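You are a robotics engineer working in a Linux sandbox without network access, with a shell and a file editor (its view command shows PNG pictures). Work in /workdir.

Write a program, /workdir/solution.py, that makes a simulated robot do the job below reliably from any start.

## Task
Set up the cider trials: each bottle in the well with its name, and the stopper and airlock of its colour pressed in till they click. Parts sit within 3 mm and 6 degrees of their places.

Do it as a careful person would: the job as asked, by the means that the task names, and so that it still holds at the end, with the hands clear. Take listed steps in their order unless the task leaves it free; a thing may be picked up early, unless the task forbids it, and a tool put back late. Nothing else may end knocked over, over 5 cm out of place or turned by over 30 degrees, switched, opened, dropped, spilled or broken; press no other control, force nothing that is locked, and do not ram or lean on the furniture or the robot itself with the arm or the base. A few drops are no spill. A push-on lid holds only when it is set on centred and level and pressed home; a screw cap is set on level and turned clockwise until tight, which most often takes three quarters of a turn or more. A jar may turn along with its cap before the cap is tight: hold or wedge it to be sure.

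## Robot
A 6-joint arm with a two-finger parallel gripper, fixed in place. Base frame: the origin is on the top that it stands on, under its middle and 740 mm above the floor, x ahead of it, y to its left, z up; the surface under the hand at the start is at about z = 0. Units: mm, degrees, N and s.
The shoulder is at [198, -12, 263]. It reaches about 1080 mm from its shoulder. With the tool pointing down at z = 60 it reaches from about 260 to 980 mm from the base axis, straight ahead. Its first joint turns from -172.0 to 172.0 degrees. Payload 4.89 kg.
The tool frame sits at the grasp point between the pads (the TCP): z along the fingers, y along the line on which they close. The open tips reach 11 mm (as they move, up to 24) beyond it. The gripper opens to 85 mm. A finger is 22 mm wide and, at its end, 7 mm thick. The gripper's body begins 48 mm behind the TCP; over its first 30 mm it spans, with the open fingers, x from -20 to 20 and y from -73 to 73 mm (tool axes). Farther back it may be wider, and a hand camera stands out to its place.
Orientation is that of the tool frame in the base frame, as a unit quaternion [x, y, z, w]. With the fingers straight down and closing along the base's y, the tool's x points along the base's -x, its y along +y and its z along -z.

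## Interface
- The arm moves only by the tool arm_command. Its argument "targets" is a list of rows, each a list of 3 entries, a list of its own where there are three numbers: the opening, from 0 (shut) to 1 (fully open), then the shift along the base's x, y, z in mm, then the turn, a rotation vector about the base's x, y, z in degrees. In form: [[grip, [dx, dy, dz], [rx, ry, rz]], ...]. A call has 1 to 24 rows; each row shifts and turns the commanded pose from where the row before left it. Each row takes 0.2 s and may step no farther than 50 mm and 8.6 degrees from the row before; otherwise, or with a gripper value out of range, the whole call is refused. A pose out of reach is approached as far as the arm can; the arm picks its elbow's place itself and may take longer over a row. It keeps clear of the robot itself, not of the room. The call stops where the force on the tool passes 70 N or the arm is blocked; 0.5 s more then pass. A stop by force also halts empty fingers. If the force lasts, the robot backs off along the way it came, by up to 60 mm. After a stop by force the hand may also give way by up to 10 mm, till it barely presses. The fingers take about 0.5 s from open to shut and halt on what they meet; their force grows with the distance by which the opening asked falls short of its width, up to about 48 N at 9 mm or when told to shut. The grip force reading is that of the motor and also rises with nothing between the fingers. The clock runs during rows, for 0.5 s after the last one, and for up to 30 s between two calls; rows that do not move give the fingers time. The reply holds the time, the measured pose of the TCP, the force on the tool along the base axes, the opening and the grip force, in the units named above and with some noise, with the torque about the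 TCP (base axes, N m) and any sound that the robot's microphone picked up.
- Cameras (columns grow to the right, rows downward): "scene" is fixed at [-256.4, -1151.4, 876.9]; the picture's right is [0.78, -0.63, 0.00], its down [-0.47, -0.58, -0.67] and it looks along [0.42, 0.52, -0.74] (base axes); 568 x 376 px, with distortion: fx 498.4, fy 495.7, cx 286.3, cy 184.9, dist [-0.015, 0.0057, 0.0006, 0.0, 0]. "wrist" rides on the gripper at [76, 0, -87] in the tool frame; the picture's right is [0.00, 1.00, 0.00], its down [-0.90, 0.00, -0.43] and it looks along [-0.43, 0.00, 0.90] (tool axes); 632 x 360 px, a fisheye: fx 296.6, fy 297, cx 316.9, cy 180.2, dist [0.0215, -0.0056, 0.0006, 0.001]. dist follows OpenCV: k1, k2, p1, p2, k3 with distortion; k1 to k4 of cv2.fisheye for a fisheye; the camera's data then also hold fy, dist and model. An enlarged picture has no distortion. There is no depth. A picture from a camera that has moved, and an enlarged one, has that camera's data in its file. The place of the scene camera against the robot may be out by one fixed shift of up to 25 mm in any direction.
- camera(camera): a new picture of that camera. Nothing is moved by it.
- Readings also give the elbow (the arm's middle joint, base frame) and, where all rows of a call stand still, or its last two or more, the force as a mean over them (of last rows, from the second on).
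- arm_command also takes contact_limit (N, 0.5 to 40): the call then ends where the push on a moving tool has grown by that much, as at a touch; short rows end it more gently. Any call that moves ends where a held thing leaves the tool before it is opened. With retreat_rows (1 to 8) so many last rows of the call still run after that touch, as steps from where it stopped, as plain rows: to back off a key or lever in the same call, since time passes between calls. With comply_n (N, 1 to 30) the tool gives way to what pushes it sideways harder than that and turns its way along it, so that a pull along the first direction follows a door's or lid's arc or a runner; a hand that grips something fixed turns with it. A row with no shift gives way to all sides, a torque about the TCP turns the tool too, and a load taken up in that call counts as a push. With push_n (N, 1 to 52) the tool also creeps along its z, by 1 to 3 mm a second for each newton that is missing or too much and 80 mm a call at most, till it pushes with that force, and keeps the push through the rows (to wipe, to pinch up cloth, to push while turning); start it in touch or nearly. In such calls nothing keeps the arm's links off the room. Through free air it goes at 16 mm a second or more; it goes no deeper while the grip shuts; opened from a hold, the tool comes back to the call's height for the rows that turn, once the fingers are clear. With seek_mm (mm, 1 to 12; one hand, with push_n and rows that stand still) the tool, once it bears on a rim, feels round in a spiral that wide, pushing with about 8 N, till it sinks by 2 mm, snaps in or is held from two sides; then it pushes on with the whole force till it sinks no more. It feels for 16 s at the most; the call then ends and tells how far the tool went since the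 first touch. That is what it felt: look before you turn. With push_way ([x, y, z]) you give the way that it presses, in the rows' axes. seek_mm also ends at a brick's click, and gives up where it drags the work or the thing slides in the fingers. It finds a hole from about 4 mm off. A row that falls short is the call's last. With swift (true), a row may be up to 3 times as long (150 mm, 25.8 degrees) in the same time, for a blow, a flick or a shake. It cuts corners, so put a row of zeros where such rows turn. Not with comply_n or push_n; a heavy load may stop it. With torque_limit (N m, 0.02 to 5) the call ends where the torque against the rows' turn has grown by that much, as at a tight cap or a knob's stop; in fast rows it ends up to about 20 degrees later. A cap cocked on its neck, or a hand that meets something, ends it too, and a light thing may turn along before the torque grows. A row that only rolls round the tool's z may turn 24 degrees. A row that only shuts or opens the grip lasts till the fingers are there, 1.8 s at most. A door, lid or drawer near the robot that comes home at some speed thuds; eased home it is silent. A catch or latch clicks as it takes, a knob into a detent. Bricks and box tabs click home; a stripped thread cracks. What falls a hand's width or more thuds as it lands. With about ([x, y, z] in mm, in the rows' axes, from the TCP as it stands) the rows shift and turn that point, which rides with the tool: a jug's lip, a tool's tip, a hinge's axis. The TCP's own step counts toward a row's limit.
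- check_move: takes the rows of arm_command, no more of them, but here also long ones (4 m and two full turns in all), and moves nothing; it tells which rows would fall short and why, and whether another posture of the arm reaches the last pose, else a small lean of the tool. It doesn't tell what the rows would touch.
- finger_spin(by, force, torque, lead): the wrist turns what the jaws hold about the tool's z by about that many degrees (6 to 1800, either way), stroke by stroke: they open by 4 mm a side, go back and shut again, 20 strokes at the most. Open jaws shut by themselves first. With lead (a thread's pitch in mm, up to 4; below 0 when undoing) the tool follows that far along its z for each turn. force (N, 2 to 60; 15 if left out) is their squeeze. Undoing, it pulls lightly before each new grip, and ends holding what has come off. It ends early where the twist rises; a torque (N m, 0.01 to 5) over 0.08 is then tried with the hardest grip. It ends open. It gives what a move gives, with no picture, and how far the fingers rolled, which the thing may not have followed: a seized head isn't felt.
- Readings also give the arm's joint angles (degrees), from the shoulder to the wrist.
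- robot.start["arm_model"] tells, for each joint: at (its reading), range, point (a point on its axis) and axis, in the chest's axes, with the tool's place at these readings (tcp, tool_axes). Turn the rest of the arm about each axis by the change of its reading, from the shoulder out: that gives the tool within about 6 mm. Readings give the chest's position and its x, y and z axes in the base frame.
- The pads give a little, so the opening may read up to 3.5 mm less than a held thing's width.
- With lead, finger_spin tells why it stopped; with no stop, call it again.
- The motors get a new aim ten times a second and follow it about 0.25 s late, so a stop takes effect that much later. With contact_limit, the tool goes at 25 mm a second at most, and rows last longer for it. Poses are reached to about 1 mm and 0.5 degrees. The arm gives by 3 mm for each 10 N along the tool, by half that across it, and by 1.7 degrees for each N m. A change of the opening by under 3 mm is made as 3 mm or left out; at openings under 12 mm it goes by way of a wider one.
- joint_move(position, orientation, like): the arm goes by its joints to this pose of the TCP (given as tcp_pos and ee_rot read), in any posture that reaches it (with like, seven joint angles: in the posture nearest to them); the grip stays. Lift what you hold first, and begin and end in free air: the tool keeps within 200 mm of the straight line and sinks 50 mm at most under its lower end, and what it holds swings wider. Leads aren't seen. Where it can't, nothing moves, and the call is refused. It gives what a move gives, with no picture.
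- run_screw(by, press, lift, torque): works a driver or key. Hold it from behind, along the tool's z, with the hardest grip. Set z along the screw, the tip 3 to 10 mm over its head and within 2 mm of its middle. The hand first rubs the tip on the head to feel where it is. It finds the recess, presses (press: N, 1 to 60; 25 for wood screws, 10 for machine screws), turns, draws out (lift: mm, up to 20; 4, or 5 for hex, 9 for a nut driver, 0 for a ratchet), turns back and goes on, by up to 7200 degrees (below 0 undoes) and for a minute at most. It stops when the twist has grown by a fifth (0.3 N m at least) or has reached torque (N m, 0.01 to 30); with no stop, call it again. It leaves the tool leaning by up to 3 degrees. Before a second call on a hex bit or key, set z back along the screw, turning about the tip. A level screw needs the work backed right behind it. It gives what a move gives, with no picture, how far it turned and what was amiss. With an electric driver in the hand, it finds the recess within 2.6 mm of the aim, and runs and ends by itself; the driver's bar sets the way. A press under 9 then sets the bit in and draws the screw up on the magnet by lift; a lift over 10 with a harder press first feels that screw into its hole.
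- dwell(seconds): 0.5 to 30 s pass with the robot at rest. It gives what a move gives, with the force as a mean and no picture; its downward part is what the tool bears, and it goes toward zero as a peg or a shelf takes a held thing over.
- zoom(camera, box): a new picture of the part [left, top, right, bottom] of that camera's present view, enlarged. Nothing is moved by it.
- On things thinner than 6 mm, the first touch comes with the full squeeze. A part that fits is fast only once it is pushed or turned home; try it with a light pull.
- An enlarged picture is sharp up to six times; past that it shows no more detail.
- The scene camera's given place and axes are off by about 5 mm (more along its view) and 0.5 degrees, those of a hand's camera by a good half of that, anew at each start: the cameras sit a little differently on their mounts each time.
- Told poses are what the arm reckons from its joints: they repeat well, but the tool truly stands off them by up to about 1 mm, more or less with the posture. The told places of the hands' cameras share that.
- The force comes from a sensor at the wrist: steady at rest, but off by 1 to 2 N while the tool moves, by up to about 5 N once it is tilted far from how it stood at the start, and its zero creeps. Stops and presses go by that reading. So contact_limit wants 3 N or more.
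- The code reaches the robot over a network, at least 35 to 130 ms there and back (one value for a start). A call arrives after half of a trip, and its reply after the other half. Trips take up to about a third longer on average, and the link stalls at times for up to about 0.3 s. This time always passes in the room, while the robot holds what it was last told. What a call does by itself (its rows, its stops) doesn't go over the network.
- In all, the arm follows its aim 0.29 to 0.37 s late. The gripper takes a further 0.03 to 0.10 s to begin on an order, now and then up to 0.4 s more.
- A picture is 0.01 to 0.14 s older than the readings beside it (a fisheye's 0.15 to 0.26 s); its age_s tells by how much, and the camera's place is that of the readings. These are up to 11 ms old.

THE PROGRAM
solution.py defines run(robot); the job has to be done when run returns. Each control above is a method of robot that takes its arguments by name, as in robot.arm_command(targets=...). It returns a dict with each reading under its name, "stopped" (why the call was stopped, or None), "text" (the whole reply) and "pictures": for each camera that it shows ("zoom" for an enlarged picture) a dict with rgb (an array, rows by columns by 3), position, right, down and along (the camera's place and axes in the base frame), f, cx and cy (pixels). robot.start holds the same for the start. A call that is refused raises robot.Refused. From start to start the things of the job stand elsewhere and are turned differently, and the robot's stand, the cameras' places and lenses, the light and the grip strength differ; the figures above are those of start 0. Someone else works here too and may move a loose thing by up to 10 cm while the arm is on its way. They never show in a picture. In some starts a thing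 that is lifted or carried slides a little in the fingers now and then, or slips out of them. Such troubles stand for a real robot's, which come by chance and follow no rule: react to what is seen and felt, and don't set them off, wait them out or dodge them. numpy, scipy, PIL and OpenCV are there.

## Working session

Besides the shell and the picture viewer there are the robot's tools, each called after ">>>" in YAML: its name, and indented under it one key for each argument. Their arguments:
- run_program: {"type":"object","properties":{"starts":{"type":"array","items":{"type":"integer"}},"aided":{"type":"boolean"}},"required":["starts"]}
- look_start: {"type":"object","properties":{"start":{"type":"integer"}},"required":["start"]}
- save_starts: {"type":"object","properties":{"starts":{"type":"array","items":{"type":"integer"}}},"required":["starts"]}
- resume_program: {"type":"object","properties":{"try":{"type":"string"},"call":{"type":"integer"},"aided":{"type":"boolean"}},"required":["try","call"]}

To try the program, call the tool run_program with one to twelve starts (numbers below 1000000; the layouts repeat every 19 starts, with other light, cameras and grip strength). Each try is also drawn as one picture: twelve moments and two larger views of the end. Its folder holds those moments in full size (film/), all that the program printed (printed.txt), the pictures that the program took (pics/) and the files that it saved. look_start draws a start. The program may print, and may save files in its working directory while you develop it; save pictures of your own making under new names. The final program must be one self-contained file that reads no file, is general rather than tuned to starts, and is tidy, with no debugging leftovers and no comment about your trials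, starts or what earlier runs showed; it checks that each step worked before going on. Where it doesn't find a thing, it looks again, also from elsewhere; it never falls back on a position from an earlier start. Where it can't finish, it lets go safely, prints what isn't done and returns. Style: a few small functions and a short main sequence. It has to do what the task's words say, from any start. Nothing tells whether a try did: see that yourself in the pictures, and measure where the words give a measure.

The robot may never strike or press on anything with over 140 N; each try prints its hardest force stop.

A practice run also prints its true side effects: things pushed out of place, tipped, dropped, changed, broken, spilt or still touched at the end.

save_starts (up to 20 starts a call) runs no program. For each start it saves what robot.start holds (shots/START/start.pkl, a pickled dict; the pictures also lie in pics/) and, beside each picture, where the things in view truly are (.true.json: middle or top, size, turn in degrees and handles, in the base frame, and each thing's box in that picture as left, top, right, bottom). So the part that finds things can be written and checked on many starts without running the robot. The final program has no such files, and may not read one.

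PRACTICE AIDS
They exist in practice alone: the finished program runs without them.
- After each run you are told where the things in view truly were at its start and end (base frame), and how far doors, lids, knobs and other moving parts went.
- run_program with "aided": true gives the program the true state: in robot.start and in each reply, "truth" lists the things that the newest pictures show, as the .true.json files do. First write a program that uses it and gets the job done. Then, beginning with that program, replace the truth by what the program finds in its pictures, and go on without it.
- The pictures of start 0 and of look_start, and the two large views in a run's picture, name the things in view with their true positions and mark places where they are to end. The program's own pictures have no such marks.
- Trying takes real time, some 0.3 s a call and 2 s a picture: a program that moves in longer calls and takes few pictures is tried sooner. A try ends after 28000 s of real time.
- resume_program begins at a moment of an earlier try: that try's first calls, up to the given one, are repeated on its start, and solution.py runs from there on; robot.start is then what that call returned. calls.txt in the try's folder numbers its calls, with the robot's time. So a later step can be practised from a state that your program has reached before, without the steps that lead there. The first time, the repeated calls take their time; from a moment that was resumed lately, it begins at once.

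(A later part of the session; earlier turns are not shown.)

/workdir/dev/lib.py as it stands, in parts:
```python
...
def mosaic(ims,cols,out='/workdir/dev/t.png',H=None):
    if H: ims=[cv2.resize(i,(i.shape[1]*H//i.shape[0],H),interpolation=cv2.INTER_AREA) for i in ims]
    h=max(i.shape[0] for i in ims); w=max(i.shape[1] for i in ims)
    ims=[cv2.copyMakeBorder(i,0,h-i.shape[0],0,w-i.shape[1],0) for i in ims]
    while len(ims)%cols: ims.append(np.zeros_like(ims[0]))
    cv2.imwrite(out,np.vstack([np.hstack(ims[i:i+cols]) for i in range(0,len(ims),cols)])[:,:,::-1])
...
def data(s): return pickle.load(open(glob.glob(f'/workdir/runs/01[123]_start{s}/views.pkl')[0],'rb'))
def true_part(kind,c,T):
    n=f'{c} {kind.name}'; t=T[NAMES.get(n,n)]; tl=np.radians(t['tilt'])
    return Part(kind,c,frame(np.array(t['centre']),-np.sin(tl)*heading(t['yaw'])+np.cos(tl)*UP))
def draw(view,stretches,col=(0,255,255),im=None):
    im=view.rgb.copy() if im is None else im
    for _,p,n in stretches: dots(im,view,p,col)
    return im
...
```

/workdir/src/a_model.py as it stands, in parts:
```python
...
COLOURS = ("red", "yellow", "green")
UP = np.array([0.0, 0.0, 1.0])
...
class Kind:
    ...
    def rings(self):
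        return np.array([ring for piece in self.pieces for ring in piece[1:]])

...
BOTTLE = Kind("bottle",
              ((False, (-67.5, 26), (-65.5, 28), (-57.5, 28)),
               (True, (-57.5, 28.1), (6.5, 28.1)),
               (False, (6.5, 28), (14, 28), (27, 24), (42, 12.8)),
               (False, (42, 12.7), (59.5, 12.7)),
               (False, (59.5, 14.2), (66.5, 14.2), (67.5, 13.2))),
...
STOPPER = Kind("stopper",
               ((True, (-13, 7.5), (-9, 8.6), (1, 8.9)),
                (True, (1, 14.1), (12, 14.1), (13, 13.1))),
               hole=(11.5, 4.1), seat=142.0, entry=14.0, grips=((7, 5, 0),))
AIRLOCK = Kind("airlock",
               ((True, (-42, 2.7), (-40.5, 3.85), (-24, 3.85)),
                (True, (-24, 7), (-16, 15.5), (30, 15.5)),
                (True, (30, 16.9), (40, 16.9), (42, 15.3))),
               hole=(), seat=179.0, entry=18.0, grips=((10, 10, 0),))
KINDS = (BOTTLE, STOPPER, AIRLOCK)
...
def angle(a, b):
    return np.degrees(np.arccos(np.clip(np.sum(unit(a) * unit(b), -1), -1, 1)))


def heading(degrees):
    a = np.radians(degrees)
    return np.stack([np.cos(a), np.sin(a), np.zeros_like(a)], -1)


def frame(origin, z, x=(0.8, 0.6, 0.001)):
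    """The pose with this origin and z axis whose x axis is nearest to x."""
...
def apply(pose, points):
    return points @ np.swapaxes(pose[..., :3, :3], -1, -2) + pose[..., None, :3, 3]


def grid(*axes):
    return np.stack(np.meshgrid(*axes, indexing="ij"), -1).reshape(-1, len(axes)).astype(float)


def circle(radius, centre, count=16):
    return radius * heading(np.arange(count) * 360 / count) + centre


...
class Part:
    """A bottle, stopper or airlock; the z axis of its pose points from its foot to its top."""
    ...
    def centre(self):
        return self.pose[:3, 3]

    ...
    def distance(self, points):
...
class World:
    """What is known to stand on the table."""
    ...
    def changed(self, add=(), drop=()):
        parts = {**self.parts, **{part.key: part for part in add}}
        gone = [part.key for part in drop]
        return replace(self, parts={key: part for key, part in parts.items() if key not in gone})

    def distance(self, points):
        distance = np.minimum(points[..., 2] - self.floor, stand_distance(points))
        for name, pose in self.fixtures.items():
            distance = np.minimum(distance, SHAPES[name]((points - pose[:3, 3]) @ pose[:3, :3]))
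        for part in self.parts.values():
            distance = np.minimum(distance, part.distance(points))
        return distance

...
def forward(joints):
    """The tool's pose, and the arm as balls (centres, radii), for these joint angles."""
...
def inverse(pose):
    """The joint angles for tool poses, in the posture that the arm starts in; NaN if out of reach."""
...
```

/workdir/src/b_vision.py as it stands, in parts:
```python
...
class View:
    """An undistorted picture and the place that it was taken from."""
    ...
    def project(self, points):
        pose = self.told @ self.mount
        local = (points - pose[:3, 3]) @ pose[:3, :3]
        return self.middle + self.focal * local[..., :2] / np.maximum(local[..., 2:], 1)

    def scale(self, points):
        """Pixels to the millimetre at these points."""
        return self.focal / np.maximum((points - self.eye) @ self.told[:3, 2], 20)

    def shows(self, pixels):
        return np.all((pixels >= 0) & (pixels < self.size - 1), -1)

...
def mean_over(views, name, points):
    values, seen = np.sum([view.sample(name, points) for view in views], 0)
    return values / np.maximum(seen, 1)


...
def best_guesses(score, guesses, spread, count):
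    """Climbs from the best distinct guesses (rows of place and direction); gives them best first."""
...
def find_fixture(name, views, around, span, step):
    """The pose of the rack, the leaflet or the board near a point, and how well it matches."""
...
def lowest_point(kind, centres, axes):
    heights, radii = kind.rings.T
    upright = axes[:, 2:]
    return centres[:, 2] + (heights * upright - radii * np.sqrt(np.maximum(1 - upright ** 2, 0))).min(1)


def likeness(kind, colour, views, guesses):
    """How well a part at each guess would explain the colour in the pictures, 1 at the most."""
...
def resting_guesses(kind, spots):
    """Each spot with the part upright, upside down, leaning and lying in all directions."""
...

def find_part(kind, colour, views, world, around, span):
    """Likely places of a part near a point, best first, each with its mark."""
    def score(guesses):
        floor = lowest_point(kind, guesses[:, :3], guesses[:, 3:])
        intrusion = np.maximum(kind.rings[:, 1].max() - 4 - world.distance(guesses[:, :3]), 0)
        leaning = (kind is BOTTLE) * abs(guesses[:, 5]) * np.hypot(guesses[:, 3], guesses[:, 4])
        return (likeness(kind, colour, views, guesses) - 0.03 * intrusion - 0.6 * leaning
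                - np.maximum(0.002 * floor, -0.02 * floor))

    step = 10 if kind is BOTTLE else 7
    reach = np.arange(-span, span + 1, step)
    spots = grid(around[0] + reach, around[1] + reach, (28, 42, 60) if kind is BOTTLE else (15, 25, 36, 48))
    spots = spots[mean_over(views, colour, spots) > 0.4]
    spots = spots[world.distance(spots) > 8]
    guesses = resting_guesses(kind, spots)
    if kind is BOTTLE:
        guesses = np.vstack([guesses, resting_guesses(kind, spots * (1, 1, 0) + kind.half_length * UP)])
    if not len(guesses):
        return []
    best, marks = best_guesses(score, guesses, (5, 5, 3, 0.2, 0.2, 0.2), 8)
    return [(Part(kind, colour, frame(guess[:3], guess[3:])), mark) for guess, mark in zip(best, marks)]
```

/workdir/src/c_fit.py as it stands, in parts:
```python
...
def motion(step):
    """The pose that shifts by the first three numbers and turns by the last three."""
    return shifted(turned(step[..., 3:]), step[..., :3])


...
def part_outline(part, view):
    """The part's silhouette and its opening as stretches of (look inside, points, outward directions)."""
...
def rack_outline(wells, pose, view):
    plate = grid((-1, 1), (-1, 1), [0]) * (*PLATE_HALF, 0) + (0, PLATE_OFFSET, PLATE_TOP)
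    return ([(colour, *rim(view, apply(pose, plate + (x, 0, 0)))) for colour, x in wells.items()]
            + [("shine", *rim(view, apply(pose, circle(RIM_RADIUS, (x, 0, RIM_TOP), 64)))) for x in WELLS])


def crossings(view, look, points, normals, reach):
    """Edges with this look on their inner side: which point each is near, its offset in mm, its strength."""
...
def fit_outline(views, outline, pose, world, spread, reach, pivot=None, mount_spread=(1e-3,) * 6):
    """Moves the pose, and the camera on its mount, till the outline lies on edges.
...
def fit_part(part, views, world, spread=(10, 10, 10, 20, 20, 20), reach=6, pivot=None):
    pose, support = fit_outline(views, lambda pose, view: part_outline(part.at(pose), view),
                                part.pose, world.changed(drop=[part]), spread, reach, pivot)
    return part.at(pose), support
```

```bash
cd /workdir; cat > dev/t_dbg.py <<'E'
from lib import *
cal=pickle.load(open('dev/calib.pkl','rb')); s=int(sys.argv[1])
D=data(s); R,mt,wood,wells=cal[s]
V=[View(p,wood,mt,.12) for p in D['survey']]
for k in KINDS:
    for c in COLOURS:
        tp=true_part(k,c,D['truth0']); g=np.r_[tp.centre,tp.axis][None]
        print(tp,likeness(k,c,V,g),[round(likeness(k,c,[v],g)[0]*1.25,2) for v in V], mean_over(V,c,tp.centre[None]))
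ims=[v.rgb for v in V[1:4]]+[(np.dstack([np.maximum(v.maps['red'],v.maps['yellow']),np.maximum(v.maps['green'],v.maps['yellow']),v.maps['white']*.4])*255).astype(np.uint8) for v in V[1:4]]
mosaic([i[:500] for i in ims],3)
E
python3 dev/t_dbg.py 12
```

```text
red bottle [0.63] [np.float64(0.61), np.float64(0.67), np.float64(0.64), np.float64(0.76), np.float64(0.0)] [0.06]
yellow bottle [0.73] [np.float64(0.88), np.float64(0.55), np.float64(0.8), np.float64(0.87), np.float64(0.0)] [0.]
green bottle [0.63] [np.float64(0.86), np.float64(0.65), np.float64(0.71), np.float64(0.27), np.float64(0.82)] [0.]
red stopper [0.86] [np.float64(0.0), np.float64(0.0), np.float64(0.95), np.float64(0.9), np.float64(0.94)] [1.]
yellow stopper [0.8] [np.float64(0.0), np.float64(0.84), np.float64(0.84), np.float64(0.81), np.float64(0.91)] [1.]
green stopper [0.87] [np.float64(0.0), np.float64(0.0), np.float64(0.95), np.float64(0.93), np.float64(0.94)] [1.]
red airlock [0.82] [np.float64(0.87), np.float64(0.85), np.float64(0.82), np.float64(0.88), np.float64(0.87)] [1.]
yellow airlock [0.19] [np.float64(0.0), np.float64(0.28), np.float64(-0.1), np.float64(0.3), np.float64(0.31)] [1.]
green airlock [0.86] [np.float64(0.0), np.float64(0.94), np.float64(0.93), np.float64(0.9), np.float64(0.89)] [1.]
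```

View /workdir/dev/t.png

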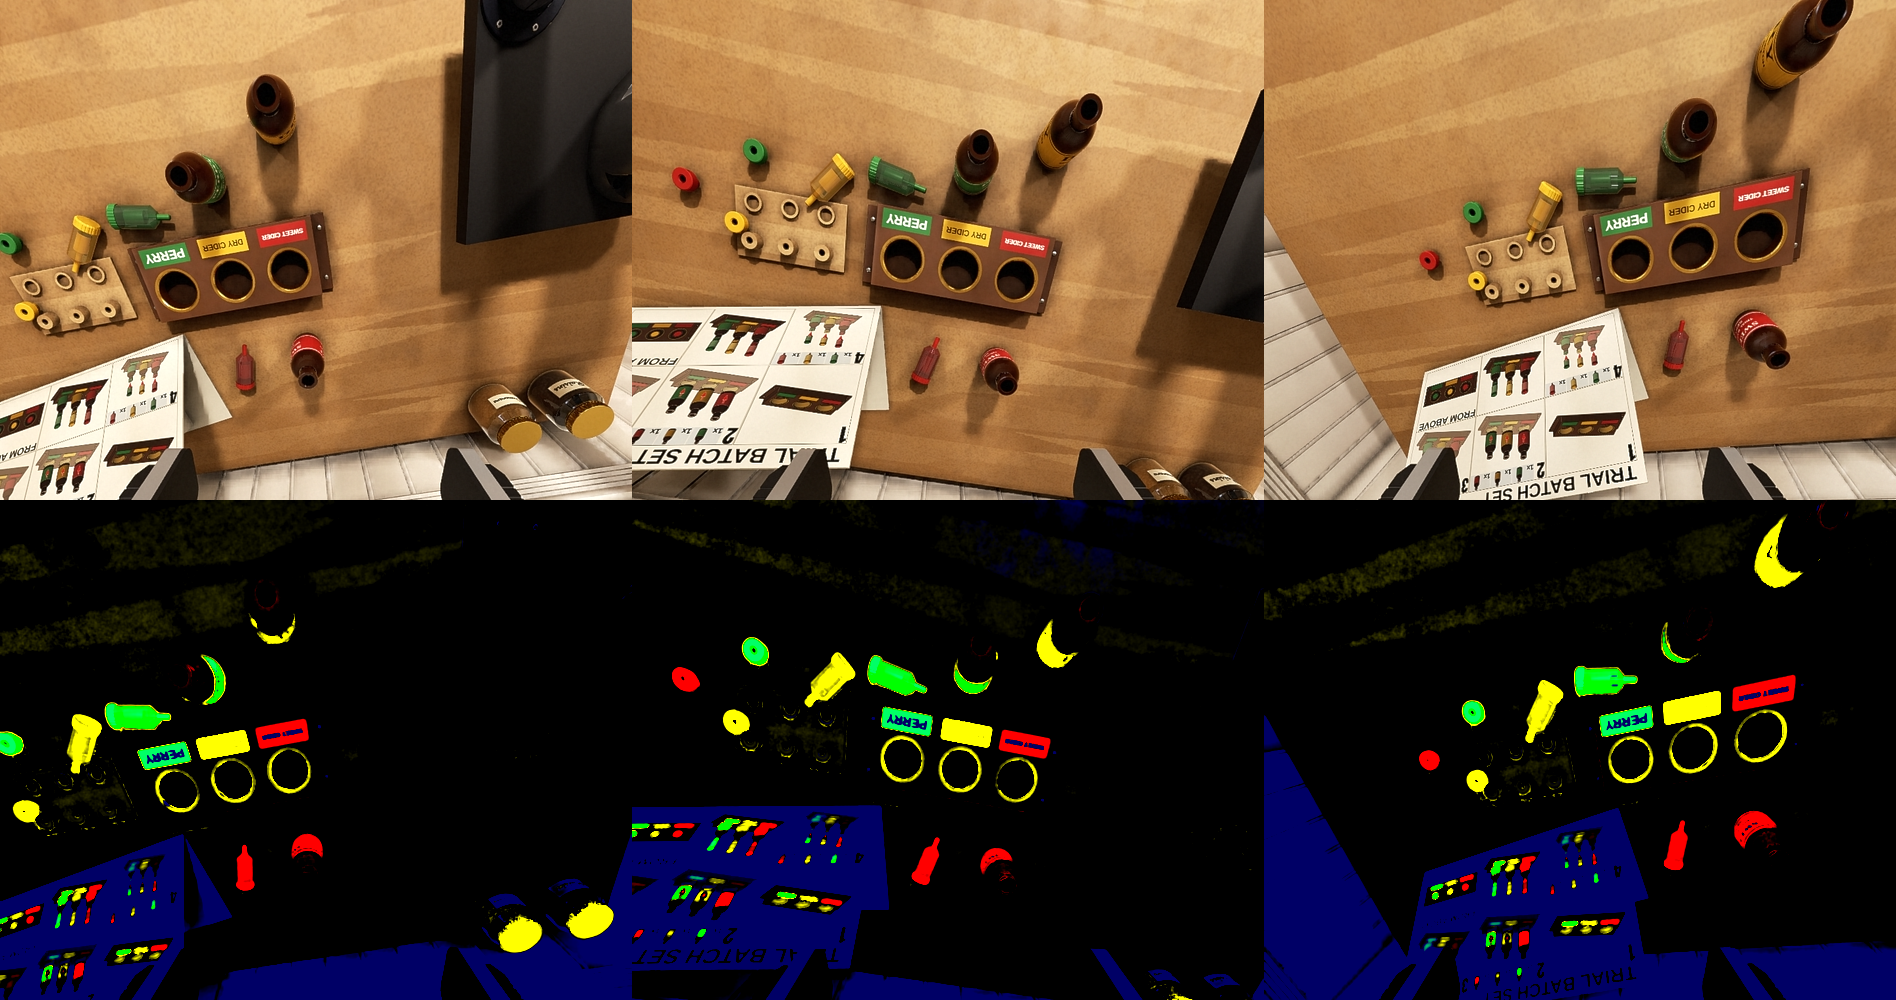

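```bash
cd /workdir; python3 - <<'E'
s=open('src/b_vision.py').read()
i=s.index('def find_part(')
s=s[:i]+'''def likely_spots(kind, colour, views, around, span):
    """Points near a place that every picture shows in the part's colour, or as a bottle's glass."""
    reach = np.arange(-span, span + 1, 7)
    spots = grid(around[0] + reach, around[1] + reach, (15, 25, 36, 48))
    if kind is not BOTTLE:
        return spots[mean_over(views, colour, spots) > 0.5]
    upright = grid(around[0] + reach, around[1] + reach, [kind.half_length])
    labels = spots[(spots[:, 2] == 25) & (mean_over(views, colour, spots) > 0.5)][::3]
    lying = (labels[:, None] + circle(25, 3 * UP, 6)).reshape(-1, 3)
    return np.vstack([upright[mean_over(views, "dark", upright + 45 * UP) > 0.6], lying])


def guess_part(kind, colour, views, world, around, span):
    """Likely places of a part near a point, best first, each with its mark."""
    def score(guesses):
        centres, axes = guesses[:, :3], guesses[:, 3:]
        floor = lowest_point(kind, centres, axes)
        intrusion = np.maximum(kind.rings[:, 1].max() - 4 - world.distance(centres), 0)
        mark = likeness(kind, colour, views, guesses) - 0.03 * intrusion - np.maximum(0.002 * floor, -0.02 * floor)
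        if kind is BOTTLE:
            glass = mean_over(views, "dark", centres[:, None] + np.array([[28], [45], [60]]) * axes[:, None])
            mark += 0.5 * (glass.mean(1) - 1) - 0.6 * abs(axes[:, 2]) * np.hypot(axes[:, 0], axes[:, 1])
        return mark

    spots = likely_spots(kind, colour, views, around, span)
    guesses = resting_guesses(kind, spots[world.distance(spots) > 8])
    if not len(guesses):
        return []
    best, marks = best_guesses(score, guesses, (5, 5, 3, 0.2, 0.2, 0.2), 10)
    return [(Part(kind, colour, frame(guess[:3], guess[3:])), mark) for guess, mark in zip(best, marks)]
'''
open('src/b_vision.py','w').write(s)
open('src/c_fit.py','a').write('''

def find_part(kind, colour, views, world, around, span):
    """The place near a point that best explains both colour and edges: (part, mark), 1 at the most."""
    guesses = guess_part(kind, colour, views, world, around, span)
    best = None, 0
    for guess, mark in guesses:
        if mark > max(guesses[0][1] - 0.2, 0.25):
            part, support = fit_part(guess, views, world)
            mark = (support + likeness(kind, colour, views, np.r_[part.centre, part.axis][None])[0]) / 2
            best = max(best, (part, mark), key=lambda pair: pair[1])
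    return best
''')
E
cat > dev/t_find.py <<'E'
from lib import *
cal=pickle.load(open('dev/calib.pkl','rb')); ims=[]; out={}
def one(s):
    D=data(s); R,mt,wood,wells=cal[s]; t=time.time(); ims=[]
    V=[View(p,wood,mt,.12) for p in D['survey']]
    Lf,m=find_fixture('leaflet',V,R[:3,3],500,20); B,mb=find_fixture('board',V,R[:3,3],420,10)
    W=World({'rack':R,'leaflet':Lf},{}); line=''; l2=''
    def show(p,m,tp,lim):
        if p is None: return 'NONE !!! | '
        e=np.linalg.norm(p.centre-tp.centre); a=abs(angle(p.axis,UP)-angle(tp.axis,UP))
        return f'{p.colour[0]}{p.kind.name[0]} {e:.0f}/{a:.0f} {m:.2f}{" !!!" if e>lim or a>lim*2 else ""} | '
    for k in (BOTTLE,AIRLOCK,STOPPER):
        for c in COLOURS:
            tp=true_part(k,c,D['truth0']); p,m=find_part(k,c,V,W,R[:3,3],520); line+=show(p,m,tp,6)
            if p: W=W.changed(add=[p])
    t1=time.time()-t
    for k in (BOTTLE,AIRLOCK,STOPPER):
        for c in COLOURS:
            tp=true_part(k,c,D['truth0']); C=[View(p,wood,mt,.12) for p in D['close'][str(tp)]]
            p,m=find_part(k,c,C,W.changed(drop=[tp]),tp.centre+(5,-5,0),35); x=show(p,m,tp,3.5); l2+=x
            if p: W=W.changed(add=[p])
            if '!' in x or m<.6: ims+=[cv2.resize(draw(v,part_outline(p,v) if p else []),(330,330),interpolation=cv2.INTER_AREA) for v in C]
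    print(s,line,round(t1,1),'\n  ',l2,round(time.time()-t-t1,1),flush=True)
    return ims,(W.fixtures,{(k[0].name,k[1]):p.pose for k,p in W.parts.items()},B)
from multiprocessing import Pool
cv2.setNumThreads(0); SS=[int(a) for a in sys.argv[1:]] or S
res=Pool(2).map(one,SS,1); ims=sum([r[0] for r in res],[])
if SS==S: pickle.dump({s:r[1] for s,r in zip(SS,res)},open('dev/found.pkl','wb'))
if ims: mosaic(ims[:24],6)
E
OPENBLAS_NUM_THREADS=1 python3 dev/t_find.py
```

```text
1 rb 3/0 0.41 | yb 3/0 0.52 | gb 3/1 0.54 | ra 4/0 0.62 | ya 3/1 0.68 | ga 3/1 0.73 | rs 16/161 0.71 !!! | ys 3/3 0.64 | gs 3/1 0.81 |  14.9 
   rb 1/0 0.58 | yb 2/0 0.65 | gb 2/0 0.61 | ra 2/1 0.89 | ya 2/1 0.89 | ga 1/1 0.86 | rs 3/7 0.87 !!! | ys 2/1 0.91 | gs 2/1 0.92 |  6.7
0 rb 6/1 0.54 !!! | yb 5/1 0.58 | gb 5/1 0.48 | ra 3/0 0.68 | ya 156/60 0.49 !!! | ga 3/1 0.72 | rs 3/1 0.71 | ys 313/154 0.44 !!! | gs 12/163 0.74 !!! |  16.5 
   rb 1/0 0.60 | yb 2/0 0.53 | gb 4/3 0.53 !!! | ra 2/1 0.89 | ya 1/1 0.87 | ga 1/0 0.88 | rs 1/2 0.89 | ys 1/1 0.91 | gs 1/1 0.91 |  7.8
2 rb 4/1 0.57 | yb 4/1 0.52 | gb 4/0 0.50 | ra 3/1 0.72 | ya 6/1 0.63 | ga 2/1 0.70 | rs 9/177 0.81 !!! | ys 4/13 0.72 !!! | gs 3/5 0.69 |  14.2 
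   rb 2/1 0.62 | yb 2/0 0.66 | gb 2/0 0.61 | ra 2/1 0.88 | ya 2/1 0.80 | ga 3/0 0.89 | rs 1/5 0.91 | ys 1/7 0.80 | gs 2/5 0.91 |  6.5
3 rb 4/2 0.42 | yb 1/0 0.48 | gb 4/1 0.45 | ra 2/2 0.74 | ya 2/2 0.65 | ga 2/0 0.70 | rs 5/2 0.76 | ys 2/12 0.57 !!! | gs 2/4 0.65 |  15.5 
   rb 2/1 0.56 | yb 0/0 0.70 | gb 1/0 0.65 | ra 2/1 0.89 | ya 1/0 0.89 | ga 2/1 0.87 | rs 1/4 0.90 | ys 1/2 0.91 | gs 2/4 0.88 |  6.6
4 rb 4/0 0.57 | yb 5/2 0.46 | gb 3/0 0.58 | ra 2/1 0.80 | ya 1/0 0.60 | ga 1/1 0.75 | rs 1/9 0.71 | ys 1/3 0.72 | gs 12/164 0.81 !!! |  14.2 
   rb 1/0 0.60 | yb 2/0 0.63 | gb 2/1 0.60 | ra 2/0 0.87 | ya 1/1 0.86 | ga 1/0 0.87 | rs 2/3 0.82 | ys 1/7 0.90 !!! | gs 1/2 0.91 |  6.4
5 rb 3/0 0.54 | yb 2/0 0.50 | gb 5/0 0.47 | ra 4/5 0.71 | ya 2/0 0.59 | ga 2/0 0.68 | rs 12/173 0.81 !!! | ys 1/8 0.60 | gs 13/162 0.77 !!! |  15.0 
   rb 3/2 0.59 | yb 1/0 0.64 | gb 4/3 0.53 !!! | ra 2/1 0.88 | ya 1/0 0.89 | ga 1/0 0.85 | rs 1/4 0.86 | ys 1/1 0.91 | gs 2/6 0.83 |  7.2
6 rb 2/0 0.62 | yb 1/0 0.64 | gb 2/1 0.49 | ra 2/1 0.70 | ya 4/3 0.63 | ga 1/0 0.76 | rs 10/168 0.75 !!! | ys 2/4 0.74 | gs 2/2 0.75 |  15.5 
   rb 1/0 0.71 | yb 1/0 0.66 | gb 1/1 0.67 | ra 1/0 0.89 | ya 1/0 0.86 | ga 2/1 0.90 | rs 1/6 0.91 | ys 1/6 0.91 | gs 1/2 0.91 |  6.7
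7 rb 5/1 0.41 | yb 3/1 0.38 | gb 5/2 0.49 | ra 5/2 0.63 | ya 5/2 0.65 | ga 5/1 0.73 | rs 11/176 0.72 !!! | ys 15/163 0.67 !!! | gs 11/171 0.80 !!! |  15.2 
   rb 2/0 0.57 | yb 2/0 0.68 | gb 1/0 0.63 | ra 3/0 0.88 | ya 2/0 0.85 | ga 2/0 0.89 | rs 3/5 0.91 | ys 3/4 0.91 | gs 3/1 0.91 |  7.1
8 rb 6/1 0.50 | yb 9/1 0.55 !!! | gb 7/1 0.46 !!! | ra 9/1 0.63 !!! | ya 6/0 0.51 !!! | ga 10/1 0.66 !!! | rs 15/139 0.61 !!! | ys 11/153 0.56 !!! | gs 6/129 0.59 !!! |  14.8 
   rb 2/0 0.63 | yb 3/0 0.61 | gb 2/0 0.59 | ra 1/0 0.92 | ya 2/0 0.86 | ga 2/1 0.89 | rs 2/2 0.91 | ys 1/4 0.88 | gs 2/3 0.91 |  7.9
9 rb 3/0 0.58 | yb 2/0 0.53 | gb 3/0 0.45 | ra 1/1 0.78 | ya 1/2 0.62 | ga 1/1 0.69 | rs 3/2 0.79 | ys 2/5 0.64 | gs 3/3 0.77 |  15.0 
   rb 3/0 0.64 | yb 1/0 0.71 | gb 1/0 0.66 | ra 2/1 0.89 | ya 2/0 0.89 | ga 1/0 0.78 | rs 2/3 0.91 | ys 2/6 0.90 | gs 1/5 0.91 |  7.2
10 rb 6/5 0.43 !!! | yb 5/1 0.44 | gb 10/1 0.41 !!! | ra 4/5 0.54 | ya 7/0 0.66 !!! | ga 4/2 0.57 | rs 13/136 0.59 !!! | ys 13/163 0.61 !!! | gs 11/171 0.63 !!! |  15.9 
   rb 2/1 0.60 | yb 1/0 0.64 | gb 2/1 0.56 | ra 2/1 0.83 | ya 2/1 0.89 | ga 2/1 0.88 | rs 3/1 0.90 | ys 2/4 0.91 | gs 1/3 0.91 |  7.5
12 rb 3/0 0.59 | yb 3/0 0.61 | gb 2/0 0.57 | ra 1/0 0.77 | ya 2/1 0.72 | ga 2/1 0.81 | rs 2/2 0.82 | ys 2/2 0.76 | gs 1/5 0.77 |  15.4 
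   rb 1/0 0.68 | yb 2/0 0.68 | gb 1/0 0.66 | ra 1/0 0.89 | ya 1/0 0.90 | ga 1/1 0.87 | rs 1/4 0.91 | ys 1/5 0.91 | gs 1/6 0.91 |  7.3
13 rb 3/0 0.50 | yb 4/0 0.67 | gb 4/1 0.52 | ra 4/1 0.73 | ya 3/0 0.78 | ga 3/1 0.77 | rs 13/177 0.81 !!! | ys 3/2 0.78 | gs 3/3 0.77 |  14.9 
   rb 2/0 0.65 | yb 2/0 0.68 | gb 2/0 0.66 | ra 2/0 0.88 | ya 1/0 0.81 | ga 2/0 0.88 | rs 1/1 0.91 | ys 2/5 0.91 | gs 2/4 0.84 |  6.9
14 rb 5/1 0.46 | yb 4/1 0.47 | gb 6/1 0.47 | ra 11/3 0.57 !!! | ya 9/0 0.63 !!! | ga 5/0 0.61 | rs 9/4 0.71 !!! | ys 7/149 0.57 !!! | gs 13/169 0.68 !!! |  16.8 
   rb 2/1 0.68 | yb 2/0 0.66 | gb 2/1 0.66 | ra 2/1 0.85 | ya 2/0 0.85 | ga 2/1 0.88 | rs 2/3 0.91 | ys 2/4 0.92 | gs 3/2 0.92 |  7.4
15 rb 6/0 0.52 !!! | yb 4/1 0.49 | gb 5/0 0.60 | ra 3/1 0.62 | ya 5/0 0.59 | ga 2/1 0.63 | rs 8/174 0.73 !!! | ys 13/168 0.68 !!! | gs 11/174 0.76 !!! |  14.8 
   rb 1/0 0.60 | yb 1/0 0.68 | gb 1/0 0.56 | ra 2/0 0.79 | ya 2/1 0.83 | ga 1/0 0.84 | rs 0/5 0.90 | ys 2/6 0.83 | gs 0/3 0.91 |  6.3
16 rb 2/0 0.51 | yb 1/2 0.53 | gb 4/0 0.52 | ra 3/6 0.70 | ya 2/0 0.55 | ga 3/0 0.72 | rs 11/177 0.84 !!! | ys 11/177 0.63 !!! | gs 5/12 0.60 !!! |  16.6 
   rb 2/0 0.64 | yb 2/0 0.65 | gb 1/1 0.66 | ra 2/0 0.87 | ya 3/0 0.82 | ga 3/1 0.80 | rs 2/3 0.91 | ys 2/3 0.91 | gs 2/0 0.89 |  7.1
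17 rb 5/0 0.45 | yb 5/0 0.53 | gb 4/0 0.55 | ra 6/1 0.60 | ya 4/0 0.61 | ga 4/0 0.67 | rs 7/2 0.67 !!! | ys 2/20 0.63 !!! | gs 6/3 0.69 !!! |  14.6 
   rb 2/1 0.69 | yb 2/0 0.67 | gb 3/0 0.67 | ra 3/0 0.90 | ya 2/1 0.86 | ga 2/1 0.88 | rs 3/4 0.91 | ys 4/4 0.91 !!! | gs 1/5 0.91 |  7.7
18 rb 4/0 0.59 | yb 4/0 0.48 | gb 3/0 0.51 | ra 2/0 0.71 | ya 23/76 0.51 !!! | ga 3/1 0.71 | rs 11/175 0.84 !!! | ys 2/5 0.64 | gs 10/173 0.77 !!! |  15.8 
   rb 2/0 0.65 | yb 1/1 0.65 | gb 2/1 0.63 | ra 2/0 0.87 | ya 3/1 0.61 | ga 1/0 0.85 | rs 4/4 0.91 !!! | ys 2/7 0.91 !!! | gs 2/2 0.91 |  7.7
```

```bash
cd /workdir; cat > dev/t_cal.py <<'E'
from lib import *
cal=pickle.load(open('dev/calib.pkl','rb')); W=World({},{})
for s in S:
    D=data(s); R,mt,wood,wells=cal[s]; rows=[]
    P=D['rack']+D['survey']; X=[]
    for p in P:
        v=View(p,wood,mt,.12)
        R2,sup=fit_outline([v],partial(rack_outline,wells),R,W,(5,5,5,1,1,1),10)
        pts=[];pix=[];nn=[]
        for look,q,n in rack_outline(wells,R2,v)[:6 if len(X)<4 else 3]:
            ok=v.shows(v.project(q))
            if ok.sum()<3: continue
            q,n=q[ok],n[ok]; ix,off,st=crossings(v,look,q,n,2); k=(st>.5)&(abs(off)<1.2); ix,off=ix[k],off[k]
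            pts.append(apply(np.linalg.inv(R2),q[ix])); pix.append(v.project(q[ix])+n[ix]*(off*v.scale(q[ix]))[:,None]); nn.append(n[ix])
        X.append((v,p,np.vstack(pts),np.vstack(pix),np.vstack(nn)))
    def res(x,mask):
        x=x*mask; out=[]
        for v,p,pts,pix,nn in X:
            q=inverse(p['T']); q=p['q'] if np.isnan(q[0]) else q
            cam=forward(q+x[12:18])[0]@np.linalg.inv(forward(q)[0])@v.told@motion(x[6:12])
            l=apply(np.linalg.inv(cam)@R@motion(x[:6]),pts); u=v.middle+v.focal*(1+x[18]/100)*l[:,:2]/l[:,2:]
            out.append(np.sum((u-pix)*nn,1)*l[:,2]/v.focal)
        return np.r_[np.concatenate(out),x/np.r_[20,20,1,.2,.2,5,5,5,5,1,1,1,[.5]*6,2]*.5]
    line=''
    for name,m in (('base',[1]*12+[0]*7),('f',[1]*12+[0]*6+[1]),('joints',[1]*18+[0]),('both',[1]*19)):
        r=least_squares(res,np.zeros(19),args=(np.array(m),),diff_step=None,x_scale=1); line+=f'{name} {np.sqrt(np.mean(r.fun**2)):.3f} '
    print(s,line,r.x[6:12],r.x[12:18],r.x[18:],r.x[:2])
E
OPENBLAS_NUM_THREADS=1 python3 dev/t_cal.py; python3 dev/t_dbg.py 0
```

```text
0 base 0.367 f 0.356 joints 0.274 both 0.274  [-1.47 -1.96  1.21 -0.48  0.26  0.06] [-0.02  0.74 -0.29 -0.27  0.1   0.02] [0.08] [-2.27 -0.69]
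1 base 0.320 f 0.319 joints 0.308 both 0.308  [ 0.6   0.72 -4.11  0.14  0.15 -0.43] [ 0.    0.12 -0.14 -0.07  0.01  0.37] [-0.05] [0.68 0.04]
2 base 0.412 f 0.395 joints 0.317 both 0.313  [ 1.55 -2.56  2.18 -0.26 -0.3  -0.46] [-0.   -0.71 -0.   -0.35  0.02  0.29] [-0.48] [0.08 0.2 ]
3 base 0.346 f 0.317 joints 0.257 both 0.250  [ 1.08 -2.07 -0.97 -0.2  -0.16 -0.11] [-0.01  0.43 -0.14 -0.06  0.11  0.01] [-0.5] [-0.98 -0.92]
4 base 0.297 f 0.296 joints 0.269 both 0.267  [-3.39 -0.84 -2.86  0.27 -0.23  0.45] [-0.    0.34 -0.11 -0.09  0.   -0.48] [0.25] [-1.02 -0.08]
5 base 0.319 f 0.317 joints 0.311 both 0.309  [-0.55  0.98  0.61  0.04 -0.35  0.25] [ 0.01 -0.17 -0.01 -0.04  0.02 -0.47] [-0.25] [0.59 0.01]
6 base 0.516 f 0.491 joints 0.468 both 0.464  [ 3.95  0.18  0.72 -0.2  -0.28 -0.14] [ 0.01  0.35 -0.32 -0.18  0.04 -0.03] [-0.63] [ 0.39 -0.21]
7 base 0.303 f 0.303 joints 0.293 both 0.293  [ 1.16  1.3  -1.07 -0.13 -0.21  0.6 ] [-0.02 -0.23 -0.05 -0.15 -0.02 -0.62] [0.04] [-0.06  0.01]
8 base 0.372 f 0.358 joints 0.261 both 0.261  [-0.43 -1.67 -1.63 -0.03  0.05 -0.54] [ 0.    0.39 -0.19 -0.29 -0.03  0.3 ] [-0.12] [-1.84  0.43]
9 base 0.346 f 0.333 joints 0.304 both 0.294  [-0.24  1.97 -8.5  -0.06 -0.04 -0.92] [ 0.    0.5  -0.28 -0.24 -0.15  0.69] [0.72] [-1.21  1.39]
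10 base 0.318 f 0.313 joints 0.288 both 0.285  [ 4.19 -5.37 -0.03 -0.46 -1.06  1.94] [ 0.01 -0.19 -0.04 -0.16 -0.06 -2.  ] [-0.27] [0.59 0.86]
12 base 0.295 f 0.281 joints 0.242 both 0.241  [-2.27 -1.54  4.09 -0.23  0.56 -0.44] [ 0.    0.41 -0.08 -0.12  0.11  0.49] [-0.2] [-2.08 -0.74]
13 base 0.223 f 0.208 joints 0.151 both 0.150  [ 0.57 -1.2   4.99  0.38  0.16  0.32] [-0.    0.15 -0.05 -0.1   0.04  0.07] [-0.1] [-0.94 -0.33]
14 base 0.391 f 0.389 joints 0.249 both 0.247  [ 0.59 -3.17 -4.96 -0.    0.53 -0.97] [ 0.01  0.21 -0.23 -0.06  0.16  1.1 ] [-0.26] [ 0.21 -0.96]
15 base 0.336 f 0.335 joints 0.266 both 0.266  [ 0.59  0.1  -1.47 -0.27 -0.05  0.46] [ 0.    0.3  -0.22 -0.25 -0.04 -0.49] [0.01] [-1.01  0.35]
16 base 0.313 f 0.293 joints 0.280 both 0.251  [-0.81 -1.25  4.63 -0.03 -0.37  0.46] [ 0.   -0.34  0.13  0.08 -0.   -0.22] [-0.92] [ 0.84 -0.01]
17 base 0.257 f 0.249 joints 0.174 both 0.171  [ 2.41 -2.78  3.72 -0.02 -0.46  0.07] [-0.    0.2  -0.14 -0.18 -0.04 -0.2 ] [-0.28] [-0.56  0.61]
18 base 0.282 f 0.268 joints 0.238 both 0.229  [-0.98  1.03  4.08 -0.25  0.04 -0.07] [ 0.   -0.08 -0.02 -0.11 -0.02 -0.01] [-0.47] [-0.3   0.42]
red bottle [0.51] [np.float64(0.2), np.float64(0.67), np.float64(0.66), np.float64(0.65), np.float64(0.0)] [0.]
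yellow bottle [0.56] [np.float64(0.8), np.float64(0.34), np.float64(0.6), np.float64(0.51), np.float64(0.67)] [0.]
green bottle [0.55] [np.float64(0.67), np.float64(0.0), np.float64(0.61), np.float64(0.33), np.float64(0.76)] [0.]
red stopper [0.54] [np.float64(0.0), np.float64(0.66), np.float64(0.56), np.float64(0.55), np.float64(0.54)] [1.]
yellow stopper [0.53] [np.float64(0.0), np.float64(0.59), np.float64(0.66), np.float64(0.5), np.float64(0.52)] [1.]
green stopper [0.85] [np.float64(0.0), np.float64(0.91), np.float64(0.92), np.float64(0.89), np.float64(0.87)] [1.]
red airlock [0.88] [np.float64(0.95), np.float64(0.95), np.float64(0.95), np.float64(0.87), np.float64(0.91)] [1.]
yellow airlock [0.6] [np.float64(0.0), np.float64(0.0), np.float64(0.67), np.float64(0.65), np.float64(0.62)] [0.63]
green airlock [0.84] [np.float64(0.0), np.float64(0.0), np.float64(0.93), np.float64(0.91), np.float64(0.89)] [1.]
```

View /workdir/dev/t.png

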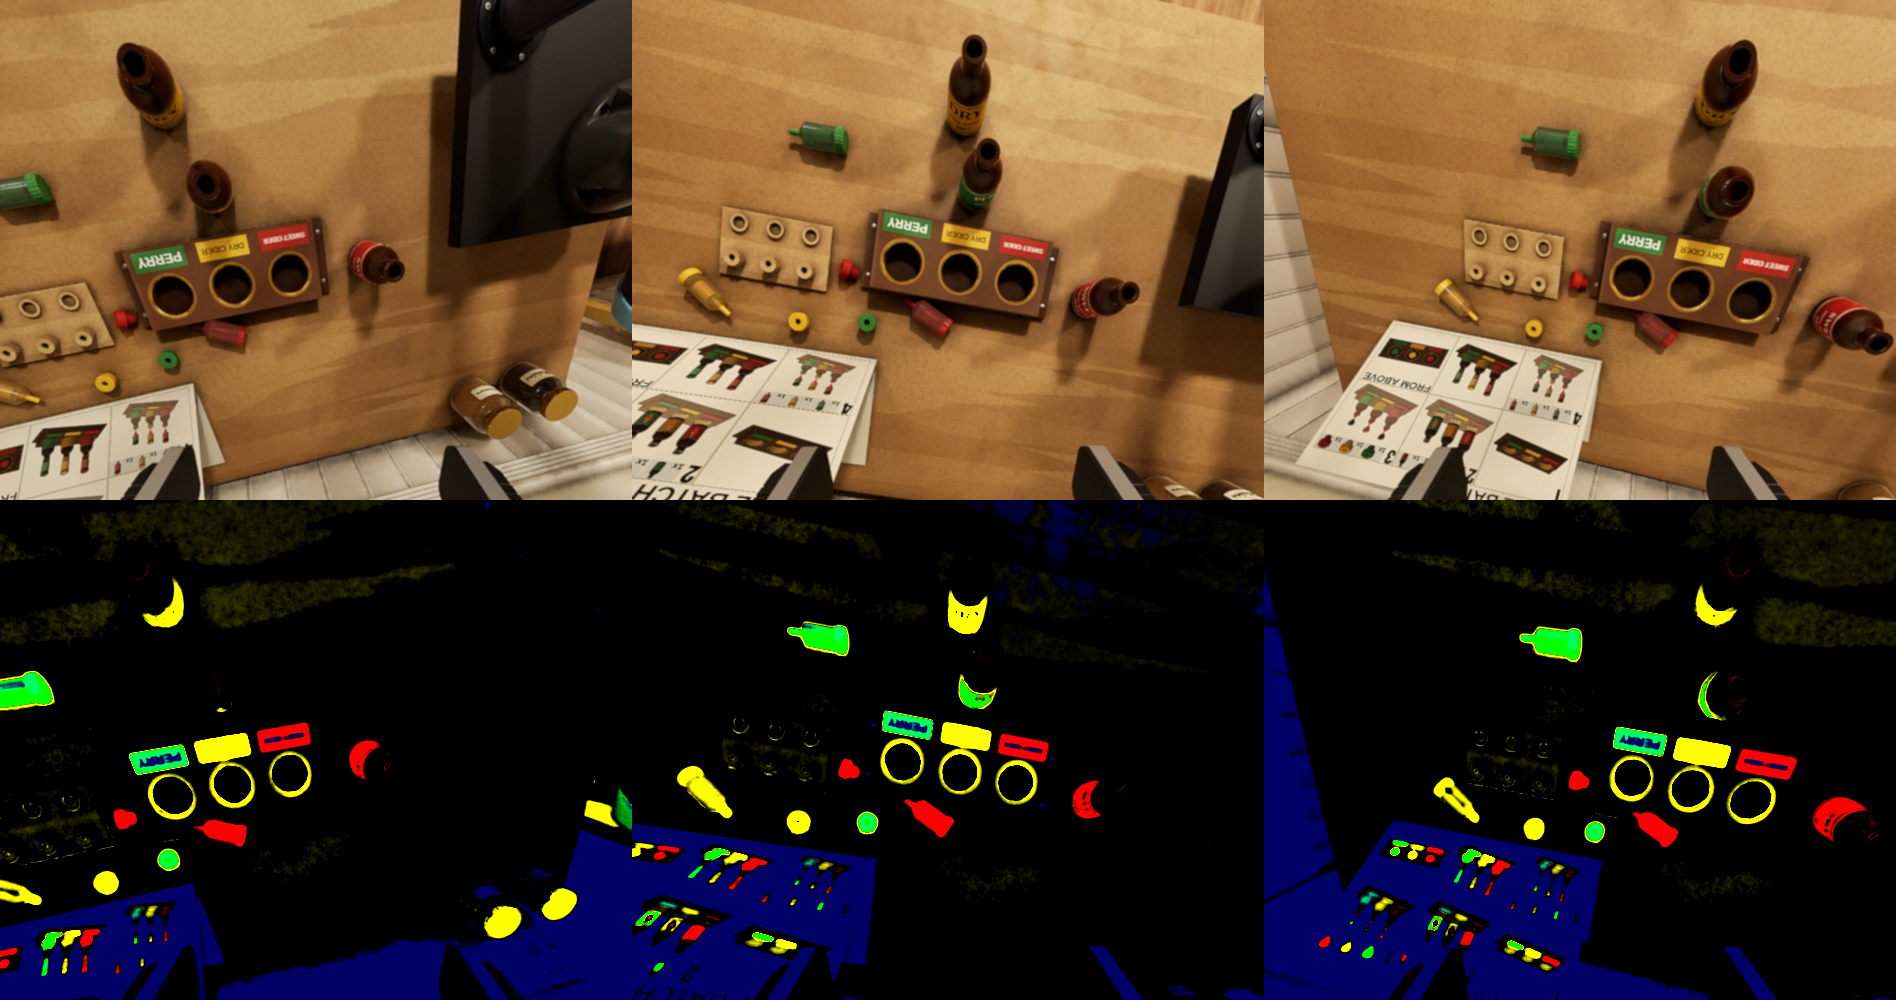

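```bash
cd /workdir; cat > dev/t_board.py <<'E'
from lib import *
cal=pickle.load(open('dev/calib.pkl','rb')); ims=[]
s=12; D=data(s); R,mt,wood,wells=cal[s]; t=D['truth']['airlock board']; B=frame(np.r_[t['centre'][:2],0],UP,heading(t['yaw']))
V=[View(p,wood,mt,.12) for n in ('yellow stopper','yellow airlock') for p in D['close'][n]]+[View(p,wood,mt,.12) for p in D['survey'][3:]]
g=grid(np.arange(-60,60,.333),np.arange(-100,100,.333))
for z in (6,12,26):
  for v in (V[2],V[4],V[5]):
    u=v.project(apply(B,np.c_[g[:,1],g[:,0],g[:,0]*0+z])).reshape(361,601,2).astype(np.float32)
    im=cv2.remap(v.rgb,u,None,cv2.INTER_CUBIC)
    for x in range(0,601,30): cv2.line(im,(x,0),(x,360 if x%150==0 else 8),(0,255,255))
    for y in range(0,361,30): cv2.line(im,(0,y),(600 if y==180 else 8,y),(0,255,255))
    ims.append(im)
mosaic(ims,3)
E
python3 dev/t_board.py
```

```text
(no output)
```

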